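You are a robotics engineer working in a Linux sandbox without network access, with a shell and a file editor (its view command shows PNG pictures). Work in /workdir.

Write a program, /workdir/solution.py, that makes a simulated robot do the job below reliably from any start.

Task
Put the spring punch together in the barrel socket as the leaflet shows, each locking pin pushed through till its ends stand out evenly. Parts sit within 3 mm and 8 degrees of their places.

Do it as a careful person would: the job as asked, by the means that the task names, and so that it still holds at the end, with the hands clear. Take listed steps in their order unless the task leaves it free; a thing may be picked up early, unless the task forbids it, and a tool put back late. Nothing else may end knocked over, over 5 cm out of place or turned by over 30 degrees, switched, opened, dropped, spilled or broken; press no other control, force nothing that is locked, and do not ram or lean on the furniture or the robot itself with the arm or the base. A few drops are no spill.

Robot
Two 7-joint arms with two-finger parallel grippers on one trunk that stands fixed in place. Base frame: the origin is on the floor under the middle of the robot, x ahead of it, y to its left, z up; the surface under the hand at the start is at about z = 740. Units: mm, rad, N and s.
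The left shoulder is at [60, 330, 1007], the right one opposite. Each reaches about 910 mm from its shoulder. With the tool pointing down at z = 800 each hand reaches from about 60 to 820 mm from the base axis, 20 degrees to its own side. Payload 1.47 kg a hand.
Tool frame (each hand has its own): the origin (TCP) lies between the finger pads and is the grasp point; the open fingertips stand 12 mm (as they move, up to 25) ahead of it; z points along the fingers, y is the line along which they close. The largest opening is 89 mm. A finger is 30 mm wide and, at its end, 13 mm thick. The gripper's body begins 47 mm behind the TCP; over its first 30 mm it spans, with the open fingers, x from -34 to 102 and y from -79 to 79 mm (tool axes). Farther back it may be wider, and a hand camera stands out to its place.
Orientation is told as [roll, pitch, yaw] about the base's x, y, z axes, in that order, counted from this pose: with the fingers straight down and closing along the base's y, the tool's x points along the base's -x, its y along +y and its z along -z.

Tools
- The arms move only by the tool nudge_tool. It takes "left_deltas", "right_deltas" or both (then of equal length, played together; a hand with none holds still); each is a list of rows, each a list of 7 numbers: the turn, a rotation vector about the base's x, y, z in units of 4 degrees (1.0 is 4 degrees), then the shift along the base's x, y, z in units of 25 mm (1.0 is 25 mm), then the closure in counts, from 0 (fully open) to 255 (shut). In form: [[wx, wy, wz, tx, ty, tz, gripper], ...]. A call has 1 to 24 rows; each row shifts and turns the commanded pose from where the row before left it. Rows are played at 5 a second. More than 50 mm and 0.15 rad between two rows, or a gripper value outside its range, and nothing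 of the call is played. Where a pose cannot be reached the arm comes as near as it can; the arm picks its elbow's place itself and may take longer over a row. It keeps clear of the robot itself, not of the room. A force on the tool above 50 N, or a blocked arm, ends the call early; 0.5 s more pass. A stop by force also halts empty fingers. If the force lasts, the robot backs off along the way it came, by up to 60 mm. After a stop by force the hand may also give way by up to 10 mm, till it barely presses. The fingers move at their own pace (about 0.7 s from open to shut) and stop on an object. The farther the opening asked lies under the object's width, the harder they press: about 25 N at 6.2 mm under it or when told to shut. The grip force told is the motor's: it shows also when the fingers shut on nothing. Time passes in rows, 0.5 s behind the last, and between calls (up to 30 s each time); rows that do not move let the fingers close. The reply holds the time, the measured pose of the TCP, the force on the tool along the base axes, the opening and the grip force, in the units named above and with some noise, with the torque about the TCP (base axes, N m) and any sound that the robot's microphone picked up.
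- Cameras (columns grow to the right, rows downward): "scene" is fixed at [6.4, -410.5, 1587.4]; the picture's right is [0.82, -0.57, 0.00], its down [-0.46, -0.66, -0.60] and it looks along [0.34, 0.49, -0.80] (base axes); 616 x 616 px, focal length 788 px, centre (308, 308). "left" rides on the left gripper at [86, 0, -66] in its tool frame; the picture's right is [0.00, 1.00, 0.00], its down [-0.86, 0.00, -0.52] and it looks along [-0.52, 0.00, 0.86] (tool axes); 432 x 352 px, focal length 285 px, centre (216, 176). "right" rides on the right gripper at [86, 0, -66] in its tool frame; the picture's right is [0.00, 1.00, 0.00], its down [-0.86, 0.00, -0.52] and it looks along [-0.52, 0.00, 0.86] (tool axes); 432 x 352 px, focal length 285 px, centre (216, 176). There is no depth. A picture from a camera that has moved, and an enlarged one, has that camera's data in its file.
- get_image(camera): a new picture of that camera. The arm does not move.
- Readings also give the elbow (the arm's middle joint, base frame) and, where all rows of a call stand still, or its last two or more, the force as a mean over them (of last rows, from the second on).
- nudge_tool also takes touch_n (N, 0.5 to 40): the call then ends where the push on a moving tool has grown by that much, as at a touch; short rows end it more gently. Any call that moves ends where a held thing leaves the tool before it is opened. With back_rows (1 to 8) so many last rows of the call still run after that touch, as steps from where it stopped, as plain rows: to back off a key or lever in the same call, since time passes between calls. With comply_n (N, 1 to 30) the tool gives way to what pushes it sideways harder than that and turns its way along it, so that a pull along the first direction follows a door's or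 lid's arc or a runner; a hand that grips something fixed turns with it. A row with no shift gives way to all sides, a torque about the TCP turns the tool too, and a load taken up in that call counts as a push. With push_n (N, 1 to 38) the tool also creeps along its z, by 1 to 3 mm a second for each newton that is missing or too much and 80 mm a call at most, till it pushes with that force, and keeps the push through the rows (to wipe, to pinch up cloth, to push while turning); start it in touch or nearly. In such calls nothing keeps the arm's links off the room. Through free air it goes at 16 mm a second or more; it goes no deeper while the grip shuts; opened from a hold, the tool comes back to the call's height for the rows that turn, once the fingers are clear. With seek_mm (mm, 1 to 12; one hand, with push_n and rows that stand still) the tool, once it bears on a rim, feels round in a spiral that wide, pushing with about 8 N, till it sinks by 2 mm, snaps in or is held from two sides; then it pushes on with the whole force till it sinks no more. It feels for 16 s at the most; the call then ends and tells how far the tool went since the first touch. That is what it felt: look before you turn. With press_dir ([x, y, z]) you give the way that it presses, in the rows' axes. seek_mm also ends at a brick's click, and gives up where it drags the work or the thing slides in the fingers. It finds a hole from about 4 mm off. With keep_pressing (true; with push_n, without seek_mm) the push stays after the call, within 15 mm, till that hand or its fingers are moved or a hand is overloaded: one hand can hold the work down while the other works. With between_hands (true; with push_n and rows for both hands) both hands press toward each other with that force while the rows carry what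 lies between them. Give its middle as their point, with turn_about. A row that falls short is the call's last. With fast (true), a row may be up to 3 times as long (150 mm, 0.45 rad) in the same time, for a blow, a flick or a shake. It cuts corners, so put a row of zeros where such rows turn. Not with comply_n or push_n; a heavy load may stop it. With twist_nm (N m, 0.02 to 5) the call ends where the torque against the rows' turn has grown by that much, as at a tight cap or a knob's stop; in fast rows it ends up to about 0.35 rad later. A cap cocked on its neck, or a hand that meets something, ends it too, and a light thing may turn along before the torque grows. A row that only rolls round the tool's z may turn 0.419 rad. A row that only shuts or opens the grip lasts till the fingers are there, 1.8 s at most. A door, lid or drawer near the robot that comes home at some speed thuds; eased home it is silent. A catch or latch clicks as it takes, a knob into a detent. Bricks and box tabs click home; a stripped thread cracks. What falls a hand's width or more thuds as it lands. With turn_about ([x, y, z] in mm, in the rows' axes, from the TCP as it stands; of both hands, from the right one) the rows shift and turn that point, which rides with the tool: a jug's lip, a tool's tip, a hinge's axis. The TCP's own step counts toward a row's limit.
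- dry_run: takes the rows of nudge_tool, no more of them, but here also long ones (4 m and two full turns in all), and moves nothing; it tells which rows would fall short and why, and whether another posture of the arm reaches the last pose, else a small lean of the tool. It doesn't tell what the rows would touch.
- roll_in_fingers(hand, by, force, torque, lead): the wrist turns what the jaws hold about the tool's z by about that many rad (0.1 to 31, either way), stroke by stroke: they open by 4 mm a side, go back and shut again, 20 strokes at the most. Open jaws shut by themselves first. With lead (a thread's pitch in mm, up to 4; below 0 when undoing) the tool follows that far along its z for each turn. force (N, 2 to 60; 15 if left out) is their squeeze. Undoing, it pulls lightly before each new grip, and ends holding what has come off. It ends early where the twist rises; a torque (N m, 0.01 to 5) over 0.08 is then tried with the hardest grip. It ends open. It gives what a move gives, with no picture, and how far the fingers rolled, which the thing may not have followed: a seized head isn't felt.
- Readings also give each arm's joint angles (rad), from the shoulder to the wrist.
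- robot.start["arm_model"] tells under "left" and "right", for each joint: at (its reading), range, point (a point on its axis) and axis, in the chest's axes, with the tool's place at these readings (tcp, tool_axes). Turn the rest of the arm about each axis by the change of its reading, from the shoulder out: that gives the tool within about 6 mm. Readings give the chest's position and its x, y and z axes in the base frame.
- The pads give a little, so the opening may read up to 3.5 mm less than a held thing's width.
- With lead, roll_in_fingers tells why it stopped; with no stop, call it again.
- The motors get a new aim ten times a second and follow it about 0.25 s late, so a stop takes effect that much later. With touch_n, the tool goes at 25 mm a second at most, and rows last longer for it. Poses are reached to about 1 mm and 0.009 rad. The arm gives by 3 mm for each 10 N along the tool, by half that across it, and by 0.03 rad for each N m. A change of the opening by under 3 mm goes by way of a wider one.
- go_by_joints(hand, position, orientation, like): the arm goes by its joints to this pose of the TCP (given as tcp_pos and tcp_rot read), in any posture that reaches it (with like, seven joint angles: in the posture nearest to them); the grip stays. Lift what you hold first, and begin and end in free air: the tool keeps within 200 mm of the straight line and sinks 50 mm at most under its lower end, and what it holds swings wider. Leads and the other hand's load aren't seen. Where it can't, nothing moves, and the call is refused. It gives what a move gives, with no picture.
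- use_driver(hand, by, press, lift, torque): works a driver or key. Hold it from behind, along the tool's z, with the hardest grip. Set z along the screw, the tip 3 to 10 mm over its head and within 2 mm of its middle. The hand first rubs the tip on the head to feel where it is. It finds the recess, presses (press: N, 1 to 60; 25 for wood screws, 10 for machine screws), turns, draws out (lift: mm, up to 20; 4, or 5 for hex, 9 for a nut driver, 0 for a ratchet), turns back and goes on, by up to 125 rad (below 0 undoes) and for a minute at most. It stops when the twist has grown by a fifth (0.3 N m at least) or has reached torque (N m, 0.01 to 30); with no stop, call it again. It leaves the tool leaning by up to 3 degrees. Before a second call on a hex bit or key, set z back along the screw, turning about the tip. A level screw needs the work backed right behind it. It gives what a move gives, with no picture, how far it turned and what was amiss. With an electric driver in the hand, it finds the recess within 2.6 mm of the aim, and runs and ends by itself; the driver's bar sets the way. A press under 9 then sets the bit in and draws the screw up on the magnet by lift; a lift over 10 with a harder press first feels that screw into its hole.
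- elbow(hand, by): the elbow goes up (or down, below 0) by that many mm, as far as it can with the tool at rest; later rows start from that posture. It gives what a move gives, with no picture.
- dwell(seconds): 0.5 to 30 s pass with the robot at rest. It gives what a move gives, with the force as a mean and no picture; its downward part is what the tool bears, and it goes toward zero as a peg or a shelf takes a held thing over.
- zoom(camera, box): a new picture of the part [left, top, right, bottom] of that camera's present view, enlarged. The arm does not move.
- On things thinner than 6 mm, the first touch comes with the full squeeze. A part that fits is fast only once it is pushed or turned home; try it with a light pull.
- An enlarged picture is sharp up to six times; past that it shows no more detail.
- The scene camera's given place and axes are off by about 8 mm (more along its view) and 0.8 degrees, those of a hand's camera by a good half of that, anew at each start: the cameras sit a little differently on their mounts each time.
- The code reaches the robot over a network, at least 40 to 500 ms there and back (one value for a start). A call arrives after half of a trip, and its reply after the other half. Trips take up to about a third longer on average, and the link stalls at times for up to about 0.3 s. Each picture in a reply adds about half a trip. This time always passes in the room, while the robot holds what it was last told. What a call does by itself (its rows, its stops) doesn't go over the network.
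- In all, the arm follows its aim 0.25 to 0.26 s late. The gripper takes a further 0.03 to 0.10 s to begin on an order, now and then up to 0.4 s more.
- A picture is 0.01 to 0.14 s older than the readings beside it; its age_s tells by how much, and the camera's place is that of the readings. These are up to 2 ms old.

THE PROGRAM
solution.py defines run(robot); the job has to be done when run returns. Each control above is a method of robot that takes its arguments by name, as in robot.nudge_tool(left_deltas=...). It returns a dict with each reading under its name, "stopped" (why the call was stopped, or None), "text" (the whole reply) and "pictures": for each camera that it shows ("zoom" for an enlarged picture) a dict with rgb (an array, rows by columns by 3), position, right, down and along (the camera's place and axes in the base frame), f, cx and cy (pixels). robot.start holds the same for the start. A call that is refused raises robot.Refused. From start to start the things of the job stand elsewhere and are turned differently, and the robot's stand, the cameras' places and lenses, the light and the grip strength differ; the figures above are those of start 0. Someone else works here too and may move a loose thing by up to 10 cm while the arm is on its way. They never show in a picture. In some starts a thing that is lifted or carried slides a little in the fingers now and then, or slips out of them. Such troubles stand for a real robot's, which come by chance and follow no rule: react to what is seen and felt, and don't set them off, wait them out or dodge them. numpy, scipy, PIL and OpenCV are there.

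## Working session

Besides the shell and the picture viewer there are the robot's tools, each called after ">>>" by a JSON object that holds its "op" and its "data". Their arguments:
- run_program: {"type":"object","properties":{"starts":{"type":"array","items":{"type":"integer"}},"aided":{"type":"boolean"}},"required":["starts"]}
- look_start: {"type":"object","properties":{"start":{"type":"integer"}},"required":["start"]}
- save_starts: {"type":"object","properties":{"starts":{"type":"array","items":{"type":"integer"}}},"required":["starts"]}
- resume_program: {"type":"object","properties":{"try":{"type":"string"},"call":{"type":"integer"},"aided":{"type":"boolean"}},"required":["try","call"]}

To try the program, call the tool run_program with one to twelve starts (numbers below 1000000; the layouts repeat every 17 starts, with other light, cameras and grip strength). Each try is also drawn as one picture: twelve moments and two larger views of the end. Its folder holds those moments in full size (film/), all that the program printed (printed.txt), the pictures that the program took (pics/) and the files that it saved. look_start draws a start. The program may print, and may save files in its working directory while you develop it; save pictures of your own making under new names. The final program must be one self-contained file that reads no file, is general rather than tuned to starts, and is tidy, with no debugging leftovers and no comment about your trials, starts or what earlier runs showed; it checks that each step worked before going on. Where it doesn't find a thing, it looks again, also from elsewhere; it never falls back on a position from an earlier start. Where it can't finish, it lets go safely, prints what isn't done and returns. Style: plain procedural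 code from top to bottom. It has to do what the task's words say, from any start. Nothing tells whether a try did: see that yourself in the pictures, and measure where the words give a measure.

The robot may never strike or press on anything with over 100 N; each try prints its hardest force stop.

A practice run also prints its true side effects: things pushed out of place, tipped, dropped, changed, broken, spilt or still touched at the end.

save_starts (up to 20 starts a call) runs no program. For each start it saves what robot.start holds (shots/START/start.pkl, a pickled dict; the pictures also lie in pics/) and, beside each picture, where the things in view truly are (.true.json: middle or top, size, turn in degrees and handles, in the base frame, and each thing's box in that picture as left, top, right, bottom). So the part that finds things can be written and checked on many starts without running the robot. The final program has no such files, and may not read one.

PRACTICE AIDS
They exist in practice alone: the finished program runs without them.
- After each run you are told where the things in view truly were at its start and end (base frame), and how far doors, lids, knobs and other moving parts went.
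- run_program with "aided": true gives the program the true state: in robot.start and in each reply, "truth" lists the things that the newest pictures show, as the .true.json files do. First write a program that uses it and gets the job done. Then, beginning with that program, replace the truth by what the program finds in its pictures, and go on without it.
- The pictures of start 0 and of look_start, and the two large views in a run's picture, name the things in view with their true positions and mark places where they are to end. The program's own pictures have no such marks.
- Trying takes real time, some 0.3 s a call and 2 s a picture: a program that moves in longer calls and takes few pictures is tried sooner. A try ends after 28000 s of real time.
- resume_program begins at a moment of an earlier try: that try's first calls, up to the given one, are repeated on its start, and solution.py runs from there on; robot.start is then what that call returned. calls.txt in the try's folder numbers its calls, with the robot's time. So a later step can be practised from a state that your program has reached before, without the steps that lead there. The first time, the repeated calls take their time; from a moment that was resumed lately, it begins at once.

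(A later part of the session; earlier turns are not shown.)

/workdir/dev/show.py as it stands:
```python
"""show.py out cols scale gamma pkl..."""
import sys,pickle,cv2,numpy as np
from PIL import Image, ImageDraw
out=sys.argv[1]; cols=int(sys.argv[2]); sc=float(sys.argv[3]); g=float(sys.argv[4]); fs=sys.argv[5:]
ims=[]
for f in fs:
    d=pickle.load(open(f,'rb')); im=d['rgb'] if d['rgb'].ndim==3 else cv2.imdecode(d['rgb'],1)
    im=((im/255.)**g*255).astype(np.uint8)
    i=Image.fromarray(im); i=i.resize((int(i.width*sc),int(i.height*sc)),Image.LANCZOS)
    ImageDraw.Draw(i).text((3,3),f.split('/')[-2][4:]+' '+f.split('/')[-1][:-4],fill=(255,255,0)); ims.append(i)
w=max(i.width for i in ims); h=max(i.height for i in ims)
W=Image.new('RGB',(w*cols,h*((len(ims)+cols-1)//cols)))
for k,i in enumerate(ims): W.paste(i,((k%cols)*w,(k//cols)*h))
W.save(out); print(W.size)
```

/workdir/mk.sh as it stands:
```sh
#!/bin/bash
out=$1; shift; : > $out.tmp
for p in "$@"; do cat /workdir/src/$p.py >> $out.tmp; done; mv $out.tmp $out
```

```bash
cd /workdir && cut -c1-190 runs/020_start133/log.txt | grep -v "stock " | head -110
```

```text
[0 t0 v0] == clear_hands  cpu 0
[5 t9 v0] == outer  cpu 0
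[87 t99 v24]   calibrate 6 0.46 [565.1  31.4 740. ] 90.40 [ 4.6  5.8 -1.6  1.1 12.6  5.1] [0. 0. 0. 0. 0. 0.]
[87 t99 v24]   calibrate 6 0.48 [565.1  31.4 740. ] 90.40 [ 4.6  5.8 -1.6  1.1 12.6  5.1] [-2.6  2.9  2.9  7.1 -0.5  7. ]
[111 t151 v32]   calibrate 8 0.77 [566.9  40.1 740. ] 89.71 [0. 0. 0. 0. 0. 0.] [ 3.1 -3.   2.8  7.3  4.1  8.6]
[135 t187 v39]   calibrate 7 0.75 [567.1  39.9 740. ] 89.70 [ 3.9  1.2 -2.8  7.6 -1.3  9.1] [ 3.1 -3.   2.8  7.3  4.1  8.6]
[135 t187 v39]   calibrate 15 0.79 [567.1  40.  740. ] 89.33 [ 3.9  1.6 -2.7  6.2 -1.7 15.2] [ 3.6 -2.7  3.1  5.1  1.6 14.9]
[135 t187 v39] == make_room  cpu 44
[144 t226 v42]    examine collar at [620.2   3.4 744. ] err [ 0.2 -0.6  0. ] tilt 0/0 0.92
[144 t226 v42]    examine collar at [620.2   3.4 744. ] err [ 0.2 -0.6  0. ] tilt 0/0 0.92
[153 t239 v43]    last look left collar at [620.6   4.  744. ] err [ 0.6 -0.   0. ] tilt 0/0 0.89
[157 t243 v44]    last look left collar at [621.2   3.4 744. ] err [ 1.2 -0.6  0. ] tilt 0/0 0.71
[166 t253 v44]    picked left collar [-1.1  0.  21.8] [  0.6   0.  -57.3] yaw -180 w 25.7
[170 t261 v44]     touch short by [-1.1  1.1 -6.5] [0.4, -0.2, 0.7] [678.2 -21.2 744.5]
[172 t263 v44]    set down collar [678.2 -21.2 744. ]
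[172 t263 v44] == do_step barrel  cpu 49
[182 t277 v47]    examine barrel at [498.4  95.6 782.5] err [ 0.4 -0.4  0.5] tilt 0/0 bore err -2.2 0.4
[191 t288 v48]    last look left barrel at [499.3  96.5 782.5] err [1.3 0.5 0.5] tilt 0/0 bore err -2.2 0.56
[200 t298 v49]    sag -1.0 barrel at [499.8  96.  782.5] err [ 0.8  0.  -0.5] tilt 0/1 bore err -2.3
[203 t300 v50]    sag -2.0 barrel at [499.4  96.1 802.6] err [1.4 1.1 0.6] tilt 0/1 bore err -2.2
[203 t300 v50]    picked left barrel [-1.   0.  32.4] [ -0.    0.  -57.3] yaw -150 w 24.8
[211 t310 v51]    sag -1.0 barrel at [566.8  39.5 837.4] err [-1.2  0.5 -0.6] tilt 0/0 bore err -2.4
[229 t329 v51]     touch short by [ 0.1  0.2 -2.1] [-0.3, -0.4, -1.6] [567.   40.  792.6]
[229 t329 v51]    lower_in True [567.1  40.  812.5] [567.   40.  792.6]
[243 t358 v54]   in place True barrel at [567.6  39.5 792.5] err [ 0.6 -0.5  0.5] tilt 0/0 bore err -1.3 0.92 [0.26] off axis [ 0.2 -0.2  0. ]
[246 t361 v55]    bore light -0.33
[246 t361 v55] == do_step return spring  cpu 50
[255 t374 v58]    examine return spring at [673.5 176.4 768. ] err [ 1.5 -0.6  0. ] tilt 0/0 0.58
[264 t388 v59]    last look left return spring at [672.3 176.4 768. ] err [ 0.3 -0.6  0. ] tilt 0/0 0.59
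[275 t402 v59]    picked left return spring [-6.1  0.  32.5] [ 30.3   0.  -48.6] yaw 90 w 9.2
[297 t428 v59]    lower_in True [567.6  39.5 859. ] [567.7  40.  832.3]
[303 t435 v60]    bore light -1.29
[303 t435 v60]   in place True return spring at [567.3  39.8 778. ] err [ 0.3 -0.2  0. ] tilt 0/0 0.58 [0.58] off axis [0. 0. 0.]
[303 t435 v60] == do_step plunger  cpu 52
[313 t454 v63]    examine plunger at [654.5 121.7 816. ] err [ 0.5 -0.3  0. ] tilt 0/0 bore err -2.7 0.84
[322 t466 v64]    last look left plunger at [654.9 122.9 816. ] err [0.9 0.9 0. ] tilt 0/0 bore err -2.7 0.81
[331 t476 v65]    sag -2.0 plunger at [654.6 123.  816. ] err [0.6 1.  0. ] tilt 0/0 bore err -2.7
[334 t479 v66]    sag -2.0 plunger at [653.9 121.7 871.8] err [-0.1 -0.3 -0.2] tilt 0/0 bore err -2.8
[334 t479 v66]    picked left plunger [-0.6  0.  60. ] [  0.1   0.  -57.3] yaw -105 w 18.5
[338 t483 v67]    sag -1.0 plunger at [568.3  39.4 930.5] err [ 0.3  0.4 -0.5] tilt 0/0 bore err -2.9
[360 t508 v67]    lower_in True [567.6  39.5 861. ] [568.1  39.4 827.9]
[374 t536 v70]   in place True plunger at [566.7  38.6 828. ] err [-0.3 -1.4  0. ] tilt 0/0 0.64 [0.03] off axis [-0.8 -0.9  0. ]
[389 t554 v70]    twisted -29
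[400 t574 v73]   in place True plunger at [567.5  39.6 828. ] err [-0.5 -0.4  0. ] tilt 0/0 bore err -5.0 0.65 [0.35] off axis [-0.  0.  0.]
[413 t590 v73]    twisted 31
[423 t603 v76]   in place True plunger at [567.4  38.6 828. ] err [ 0.4 -0.4  0. ] tilt 0/0 bore err -2.6 0.39 [0.16] off axis [-0.1 -0.9  0. ]
[423 t603 v76] == do_step pin  cpu 54
[423 t603 v76]   negative check:
[430 t617 v78]   in place False pin at [567.5  39.6 822. ] err [  18.5 -125.4   79. ] tilt 90/0 yaw err 48.3 0.39 [0.0] off axis [0. 0. 0.]
[439 t630 v81]    examine pin at [549.6 165.1 743. ] err [0.6 0.1 0. ] tilt 90/0 yaw err -0.7 0.65
[451 t651 v84]    examine pin at [683.5 -79.3 743. ] err [ 0.5 -0.3  0. ] tilt 90/0 yaw err -0.8 0.62
[461 t666 v85]    last look left pin at [548.2 165.5 743. ] err [-0.8  0.5  0. ] tilt 90/0 yaw err -0.5 0.42
[469 t675 v85]    picked left pin [27.7  0.  21.6] [57.3  0.  -0.1] yaw 40 w 5.9
[489 t700 v85]     touch short by [ 0.6 -0.   0. ] [-0.5, 0.5, -0.4] [567.  65. 822.]
[507 t719 v85]     touch short by [-0.9 -2.7 -0.3] [-0.2, 1.5, -0.5] [570.   67.7 822.1]
[551 t774 v87]   in place True pin at [567.5  39.1 822. ] err [0.5 0.1 0. ] tilt 90/56 yaw err -0.7 0.62 [0.51] off axis [-0.  -0.5  0. ]
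[551 t774 v87] == do_step outer spring  cpu 57
[551 t774 v87]   negative check:
[560 t786 v90]   in place False outer spring at [567.5  39.2 854. ] err [72.5 -4.8 95. ] tilt 0/0 0.0 [0.0] off axis [0. 0. 0.]
[569 t801 v93]    examine outer spring at [494.6  44.1 759. ] err [-0.4  0.1  0. ] tilt 0/0 0.53
[578 t812 v94]    last look left outer spring at [495.9  44.4 759. ] err [0.9 0.4 0. ] tilt 0/0 0.57
[586 t822 v94]    picked left outer spring [-0.2  0.  13.7] [ -0.    0.  -57.3] yaw -150 w 24.1
[602 t845 v94]     touch short by [-1.2 -0.2 -2.5] [-0.3, 0.8, -0.6] [568.6  38.9 854.5]
[602 t845 v94]    lower_in True [567.4  38.6 917. ] [568.6  38.9 854.5]
[614 t861 v97]   in place True outer spring at [567.5  39.2 854. ] err [ 0.5 -0.8  0. ] tilt 0/0 0.25 [0.25] off axis [0. 0. 0.]
[614 t861 v97] == do_step collar  cpu 59
[614 t861 v97]   negative check:
[623 t874 v100]   in place False collar at [567.5  38.9 877. ] err [-110.5   58.9  133. ] tilt 0/0 0.0 [0.0] off axis [0. 0. 0.]
[638 t907 v103]    examine collar at [678.  -20.7 744. ] err [ 0.  -0.7  0. ] tilt 0/0 0.92
[640 t912 v103] SETBACK no clear way for the right hand | travel < pick_up < take < fit_upright < do_step
[643 t916 v103] == do_step collar again cpu 60
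[653 t931 v106]   in place False collar at [567.5  38.9 877. ] err [-110.5   58.9  133. ] tilt 0/0 0.0 [0.0] off axis [0. 0. 0.]
[701 t995 v121]    examine collar at [678.  -21.1 744. ] err [-0.  -1.1  0. ] tilt 0/0 0.94
[710 t1007 v122]    last look right collar at [677.9 -20.9 744. ] err [-0.1 -0.9  0. ] tilt 0/0 0.8
[715 t1013 v122]    picked right collar [ 0.6  0.  21.6] [ -0.    0.  -57.3] yaw 150 w 25.9
[738 t1040 v122]    lower_in True [567.4  38.6 902. ] [567.9  38.9 876.9]
[750 t1055 v125]   in place True collar at [567.5  38.9 877. ] err [ 0.5 -0.1  0. ] tilt 0/0 0.62 [0.62] off axis [0. 0. 0.]
[750 t1055 v125] == do_step pin  cpu 70
[750 t1055 v125]   negative check:
[757 t1065 v127]   in place False pin at [567.5  38.8 886. ] err [ 0.5 -1.2 64. ] tilt 90/56 yaw err -0.7 0.62 [0.0] off axis [0. 0. 0.]
[766 t1076 v130]    examine pin at [683.1 -78.4 743. ] err [0.1 0.6 0. ] tilt 90/0 yaw err -0.3 0.63
[775 t1092 v131]    last look right pin at [683.9 -80.9 743. ] err [ 0.9 -1.9  0. ] tilt 90/0 yaw err -1.4 0.61
[781 t1100 v131]     touch short by [ 0.4 -0.9 -0.9] [0.6, 0.3, 1.2] None
[783 t1102 v131]    picked right pin [29.2  0.  20.9] [57.3  0.  -0.1] yaw 173 w 6.1
[828 t1162 v133]   in place True pin at [567.5  39.7 886. ] err [-0.5  0.7  1. ] tilt 90/11 yaw err 0.3 0.63 [0.49] off axis [0.  0.9 0. ]
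[828 t1162 v133] == check_lower_pin  cpu 72
[836 t1177 v135]   in place True pin at [567.5  38.1 822. ] err [ 0.5 -0.9  0. ] tilt 90/56 yaw err -0.7 0.63 [0.46] off axis [-0.  -1.5  0. ]
[838 t1179 v135]    STOP stopped in row 16 (right hand): the held thing left the tool; the commanded pose is now the measured one
[838 t1179 v135]    NOTE heard: thud, thud
[838 t1183 v135] SETBACK stopped in row 16 (right hand): the held thing left the tool; the commanded pose is now the measured one | play < travel < go_before < even_out < check_lower_pin
[841 t1190 v135] == check_lower_pin again cpu 73
[849 t1205 v137]   in place False pin at [567.5  38.1 822. ] err [44.5 87.1 63. ] tilt 90/110 yaw err 11.3 0.63 [0.0] off axis [-0.  -1.5  0. ]
[849 t1205 v137] SETBACK the pin is not in its place | confirm < check_lower_pin
[852 t1212 v137] == check_lower_pin again cpu 73
[860 t1226 v139]   in place False pin at [567.5  38.1 822. ] err [44.5 87.1 63. ] tilt 90/110 yaw err 11.3 0.63 [0.0] off axis [-0.  -1.5  0. ]
[860 t1226 v139] SETBACK the pin is not in its place | confirm < check_lower_pin
[863 t1236 v139] == check_lower_pin again cpu 74
[871 t1248 v141]   in place False pin at [567.5  38.1 822. ] err [44.5 87.1 63. ] tilt 90/110 yaw err 11.3 0.63 [0.0] off axis [-0.  -1.5  0. ]
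[871 t1248 v141] SETBACK the pin is not in its place | confirm < check_lower_pin
[874 t1257 v141] == check_lower_pin again cpu 74
[882 t1271 v143]   in place False pin at [567.5  38.1 822. ] err [44.5 87.1 63. ] tilt 90/110 yaw err 11.3 0.63 [0.0] off axis [-0.  -1.5  0. ]
[882 t1271 v143] SETBACK the pin is not in its place | confirm < check_lower_pin
[885 t1279 v143] == check_lower_pin again cpu 75
[893 t1292 v145]   in place False pin at [567.5  38.1 822. ] err [44.5 87.1 63. ] tilt 90/110 yaw err 11.3 0.63 [0.0] off axis [-0.  -1.5  0. ]
[893 t1292 v145] SETBACK the pin is not in its place | confirm < check_lower_pin
[896 t1300 v145] == check_lower_pin again cpu 75
[904 t1312 v147]   in place False pin at [567.5  38.1 822. ] err [44.5 87.1 63. ] tilt 90/110 yaw err 11.3 0.63 [0.0] off axis [-0.  -1.5  0. ]
[904 t1312 v147] SETBACK the pin is not in its place | confirm < check_lower_pin
[907 t1320 v147] == check_lower_pin again cpu 76
[915 t1332 v149]   in place False pin at [567.5  38.1 822. ] err [44.5 87.1 63. ] tilt 90/110 yaw err 11.3 0.63 [0.0] off axis [-0.  -1.5  0. ]
```

```bash
cd /workdir && cut -c1-170 runs/020_start121/log.txt | grep -v "stock \|negative" | head -75; grep "in place True pin\|in place True plu\|twist\|touch.*\] \[[0-9]" runs/020_start125/log.txt | cut -c1-170; ./py dev/show.py /tmp/a.png 4 1 0.7 runs/020_start133/v0{68,69,70,72,75}* runs/020_start119/v0{53,64,65}*
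```

```text
[0 t0 v0] == clear_hands  cpu 0
[5 t9 v0] == outer  cpu 0
[45 t52 v12]   calibrate 6 0.32 [ 311.7 -113.4  740. ] 89.90 [ 6.7  1.3 -2.9 -2.4  5.   0.1] [0. 0. 0. 0. 0. 0.]
[45 t52 v12]   calibrate 6 0.46 [ 311.7 -113.4  740. ] 89.90 [ 6.7  1.3 -2.9 -2.4  5.   0.1] [ 1.5 -0.3 -0.7 -3.3 -1.7  0.1]
[69 t101 v20]   calibrate 8 0.78 [ 316.8 -110.   740. ] 90.15 [0. 0. 0. 0. 0. 0.] [ 6.   2.9 -3.7 -6.5 -6.3 -1.6]
[96 t140 v28]   calibrate 8 0.76 [ 316.8 -110.2  740. ] 89.81 [ 5.6  0.6 -4.4  2.3  0.9  1. ] [ 6.   2.9 -3.7 -6.5 -6.3 -1.6]
[96 t140 v28]   calibrate 16 0.79 [ 316.8 -110.1  740. ] 89.89 [ 5.7  0.6 -4.3  2.8  0.3  0. ] [ 6.3  2.9 -3.6 -8.9 -7.4  1.6]
[96 t140 v28] == make_room  cpu 41
[96 t140 v28] == do_step barrel  cpu 41
[105 t172 v31]    examine barrel at [ 215.2 -133.1  752.5] err [-0.8  0.9 -0.5] tilt 90/90 yaw err 0.6 0.2
[105 t172 v31]    examine barrel at [ 215.2 -133.1  752.5] err [-0.8  0.9 -0.5] tilt 90/90 yaw err 0.6 0.2
[114 t183 v32]    last look left barrel at [ 215.2 -133.3  752.5] err [-0.8  0.7 -0.5] tilt 90/90 yaw err 0.9 0.26
[123 t195 v32]    picked left barrel [-0.6  0.  12.6] [-57.3   0.    0. ] yaw 180 w 25.1
[127 t206 v32]     touch short by [-1.3  0.3 -5.7] [0.1, -1.0, 0.3] [458.1   9.6 752.3]
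[129 t209 v32]    set down barrel [458.1   9.6 752.5]
[139 t223 v35]    examine barrel at [463.3  10.9 752.5] err [ 1.3 -1.1 -0.5] tilt 90/90 yaw err -2.2 0.51
[149 t242 v36]    last look right barrel at [461.8  10.1 752.5] err [-0.2 -1.9 -0.5] tilt 90/90 yaw err -0.6 0.49
[158 t253 v36]    picked right barrel [-2.   0.  19.8] [-40.1   0.  -40.9] yaw -90 w 24.9
[163 t265 v36]     touch short by [-1.  -0.8 -7.2] [0.2, 0.0, -0.9] [457.7  10.8 783.7]
[165 t269 v36]    set down barrel [457.7  10.8 782.5]
[175 t284 v39]    examine barrel at [458.6  11.3 782.5] err [0.6 0.3 0.5] tilt 0/0 bore err -44.1 0.76
[185 t300 v40]    last look left barrel at [457.7  11.7 782.5] err [-0.3  0.7  0.5] tilt 0/0 bore err -44.1 0.66
[196 t312 v41]    sag -1.0 barrel at [458.3  10.7 782.5] err [ 0.3 -0.3 -0.5] tilt 0/0 bore err -44.1
[199 t315 v42]    sag -1.0 barrel at [459.   12.  803.4] err [1.  1.  0.4] tilt 0/0 bore err -44.0
[199 t315 v42]    picked left barrel [-0.6  0.  31.9] [ -0.1   0.  -57.3] yaw 30 w 24.8
[205 t322 v43]    sag -1.0 barrel at [ 317.  -110.3  837.4] err [-0.   0.7 -0.6] tilt 0/0 bore err -44.0
[221 t339 v43]     touch short by [-0.6  0.4 -2.8] [0.4, 0.3, 0.8] [ 317.5 -110.5  810.3]
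[221 t339 v43]    lower_in False [ 316.8 -110.1  812.5] [ 317.5 -110.5  810.3]
[230 t348 v43]     touch short by [ 1.5  1.5 -3.3] [-0.1, -0.4, -3.0] [ 316.7 -111.6  810.8]
[230 t348 v43]    lower_in False [ 318.2 -110.1  812.5] [ 316.7 -111.6  810.8]
[245 t363 v43]     touch short by [ -1.    0.5 -15.3] [2.0, -0.1, -1.5] [ 316.5 -110.8  810.8]
[245 t363 v43]    lower_in False [ 315.4 -110.1  812.5] [ 316.5 -110.8  810.8]
[260 t378 v43]     touch short by [ 1.2  0.4 -2.7] [0.4, -0.5, -0.2] [ 316.2 -109.1  810.2]
[260 t378 v43]    lower_in False [ 317.5 -108.9  812.5] [ 316.2 -109.1  810.2]
[269 t387 v43]     touch short by [ -0.3  -0.2 -14.8] [0.8, -0.7, -1.5] [ 316.6 -110.9  810.3]
[269 t387 v43]    lower_in False [ 316.1 -111.3  812.5] [ 316.6 -110.9  810.3]
[281 t399 v43]     touch short by [-0.7  1.3 -5.5] [1.8, 0.1, 0.4] [ 317.  -110.2  813. ]
[281 t399 v43]    lower_in False [ 316.1 -108.9  812.5] [ 317.  -110.2  813. ]
[296 t414 v43]     touch short by [-0.3 -1.1 -5.5] [-0.9, -0.2, -1.2] [ 317.6 -110.1  813. ]
[296 t414 v43]    lower_in False [ 317.5 -111.3  812.5] [ 317.6 -110.1  813. ]
[309 t427 v43]     touch short by [-0.8 -0.3 -6. ] [-0.3, 0.3, -1.9] [ 317.7 -109.8  813.5]
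[309 t427 v43]    lower_in False [ 316.8 -110.1  812.5] [ 317.7 -109.8  813.5]
[323 t440 v43]     touch short by [-0.2  1.  -5. ] [0.3, 0.8, -0.1] [ 317.  -111.   812.5]
[323 t440 v43]    lower_in False [ 316.8 -110.1  812.5] [ 317.  -111.   812.5]
[332 t450 v43]     touch short by [ 0.6  0.  -5.6] [-0.3, 0.4, -1.5] [ 318.2 -109.   813.1]
[332 t450 v43]    lower_in False [ 319.1 -108.9  812.5] [ 318.2 -109.   813.1]
[342 t460 v43]     touch short by [ 0.3  0.2 -5.1] [-1.4, -1.2, 0.2] [ 316.3 -107.5  812.6]
[342 t460 v43]    lower_in False [ 316.9 -107.5  812.5] [ 316.3 -107.5  812.6]
[351 t470 v43]     touch short by [-2.1 -0.4 -5.6] [0.3, 0.3, -1.1] [ 316.9 -108.5  813.1]
[351 t470 v43]    lower_in False [ 314.6 -108.8  812.5] [ 316.9 -108.5  813.1]
[365 t484 v43]     touch short by [-1.4 -1.3 -5.4] [1.1, 0.1, -0.6] [ 316.3 -110.   812.9]
[365 t484 v43]    lower_in False [ 314.5 -111.4  812.5] [ 316.3 -110.   812.9]
[373 t492 v43]     touch short by [-0.3  0.8 -5.4] [1.6, 0.0, 0.3] [ 317.1 -113.6  812.9]
[373 t492 v43]    lower_in False [ 316.8 -112.7  812.5] [ 317.1 -113.6  812.9]
[386 t505 v43]     touch short by [-0.1  0.6 -7.3] [-1.1, 0.1, -0.7] [ 319.  -112.   814.9]
[386 t505 v43]    lower_in False [ 319.  -111.5  812.5] [ 319.  -112.   814.9]
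[387 t505 v43] SETBACK the barrel does not go in | fit_upright < do_step
[394 t517 v43]     touch short by [ 0.6 -0.7 -9.1] [0.1, -0.8, -1.3] [457.9  11.6 785.6]
[396 t520 v43]    set down barrel [457.9  11.6 782.5]
[398 t525 v43] == do_step barrel again cpu 46
[408 t538 v46]   in place False barrel at [ 316.8 -110.1  792.5] err [-145.2 -124.1   10.5] tilt 0/0 0.0 [0.0] off axis [0. 0. 0.]
[460 t618 v61]    examine barrel at [462.4  14.5 782.5] err [0.4 0.5 0.5] tilt 0/0 bore err 0.6 0.76
[470 t636 v62]    last look left barrel at [462.7  14.2 782.5] err [0.7 0.2 0.5] tilt 0/0 bore err 0.6 0.87
[481 t648 v63]    sag -2.0 barrel at [463.4  14.  782.5] err [ 0.4  0.  -0.5] tilt 0/0 bore err 0.6
[484 t651 v64]    sag -2.0 barrel at [461.7  14.6 800.5] err [-0.3 -0.4 -1.5] tilt 0/0 bore err 0.6
[484 t651 v64]    picked left barrel [-0.3  0.  32.3] [  0.1   0.  -57.3] yaw 75 w 24.8
[490 t657 v65]    sag -2.0 barrel at [ 316.9 -110.3  836.9] err [-0.1 -0.3 -1.1] tilt 0/0 bore err 1.1
[508 t676 v65]     touch short by [ 0.8  0.1 -2.2] [0.4, -0.7, -1.6] [ 316.  -110.3  792.7]
[508 t676 v65]    lower_in True [ 316.8 -110.1  812.5] [ 316.  -110.3  792.7]
[520 t692 v68]   in place True barrel at [ 317.2 -109.8  792.5] err [0.2 0.2 0.5] tilt 0/0 bore err 0.2 0.9 [0.7] off axis [0.2 0.1 0. ]
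[523 t695 v69]    bore light -0.65
[523 t695 v69] == do_step return spring  cpu 67
[532 t708 v72]    examine return spring at [385.9  91.  768. ] err [-0.1 -0.   0. ] tilt 0/0 0.38
[541 t721 v73]    last look left return spring at [385.6  90.3 768. ] err [-0.4 -0.7  0. ] tilt 0/0 0.56
[548 t731 v73]    picked left return spring [-4.9  0.  34.5] [ 30.1   0.  -48.8] yaw 60 w 9.4
[154 t240 v37]     touch short by [-0.8 -0.6 -5.8] [-0.1, 0.2, -1.8] [518.3 200.5 782.3]
[171 t262 v38]     touch short by [ 0.5  0.5 -1.8] [0.3, 0.2, -0.2] None
[177 t271 v38]     touch short by [ 1.3 -0.4 -5.6] [-0.1, -0.5, 0.8] [396.1  80.2 742.7]
[232 t348 v45]     touch short by [-0.5  0.4 -2. ] [-0.5, 1.2, 0.1] [317.9 -10.6 792.5]
[347 t488 v61]     touch short by [ 1.1  0.5 -1.7] [-0.2, 0.2, 0.0] [316.5 -10.4 827.7]
[359 t504 v64]   in place True plunger at [317.6 -10.3 828. ] err [-0.4 -0.3  0. ] tilt 0/0 bore err 1.3 0.59 [0.56] off axis [-0.2 -0.1  0. ]
[399 t562 v73]     touch short by [ 0.7 -0.5 -1.9] [0.1, -0.6, 0.4] None
[437 t616 v75]   in place True pin at [317.7 -10.  822. ] err [0.7 0.  0. ] tilt 90/101 yaw err 0.2 0.56 [0.59] off axis [-0.   0.2  0. ]
[496 t702 v82]     touch short by [ 0.2  0.5 -2.4] [-0.7, 0.2, -0.9] [317.4 -10.9 854.4]
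[540 t761 v92]     touch short by [-0.7 -1.1  0.2] [0.4, 0.2, 0.7] None
[560 t785 v92]     touch short by [-0.9 -0.4 -3.1] [-0.2, 0.5, 0.9] [318.6  -9.9 878.1]
[642 t894 v100]   in place True pin at [317.6  -9.6 886. ] err [ 0.6 -0.6  1. ] tilt 90/11 yaw err -0.8 0.49 [0.55] off axis [-0.   0.6  0. ]
[650 t909 v102]   in place True pin at [317.7 -10.  822. ] err [0.7 0.  0. ] tilt 90/101 yaw err 0.2 0.49 [0.53] off axis [-0.   0.2  0. ]
(1728, 704)
```

View /tmp/a.png

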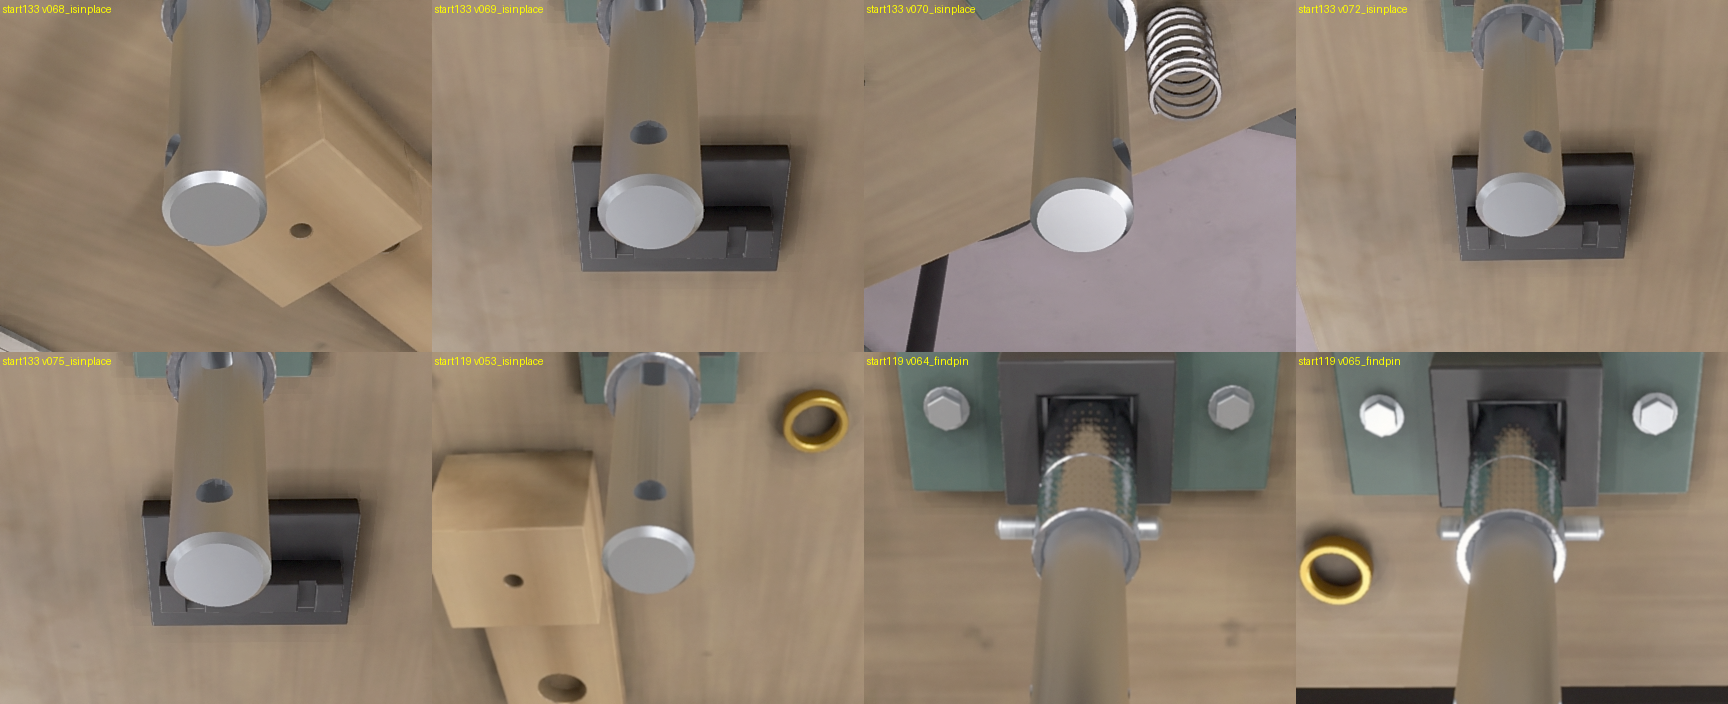

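```bash
cd /workdir && ls src dev && wc -l src/*.py && cat build.sh py
```

```text
dev:
base.py
cal1.py
cals.pkl
cals.py
e1.py
e10.py
e2.py
e3.py
e4.py
e5.py
e6.py
e7.py
e8.py
e9.py
fake.py
grid.py
hy.py
hy2.py
lay.py
mont.py
off.py
rec.py
show.py
vis0.py

src:
a_head.py
b_motion.py
c_cam.py
c_cam_old.py
d_fit.py
d_stock.py
e_act.py
e_act_old.py
f_fit.py
g_run.py
old
t_kin.py
x_exp.py
z_dev.py
z_truth.py
z_truth_old.py
   129 src/a_head.py
   378 src/b_motion.py
    67 src/c_cam.py
    52 src/c_cam_old.py
   242 src/d_fit.py
   300 src/d_stock.py
   306 src/e_act.py
   454 src/e_act_old.py
   255 src/f_fit.py
    85 src/g_run.py
    14 src/t_kin.py
    28 src/x_exp.py
   141 src/z_dev.py
   213 src/z_truth.py
   213 src/z_truth_old.py
  2877 total
cd /workdir; ./mk.sh solution.py a_head b_motion c_cam d_fit d_stock e_act f_fit g_run $1
#!/bin/bash
OMP_NUM_THREADS=1 OPENBLAS_NUM_THREADS=1 PYTHONPATH=$PYTHONPATH:/workdir/dev timeout ${T:-560} python3 "$@"
```

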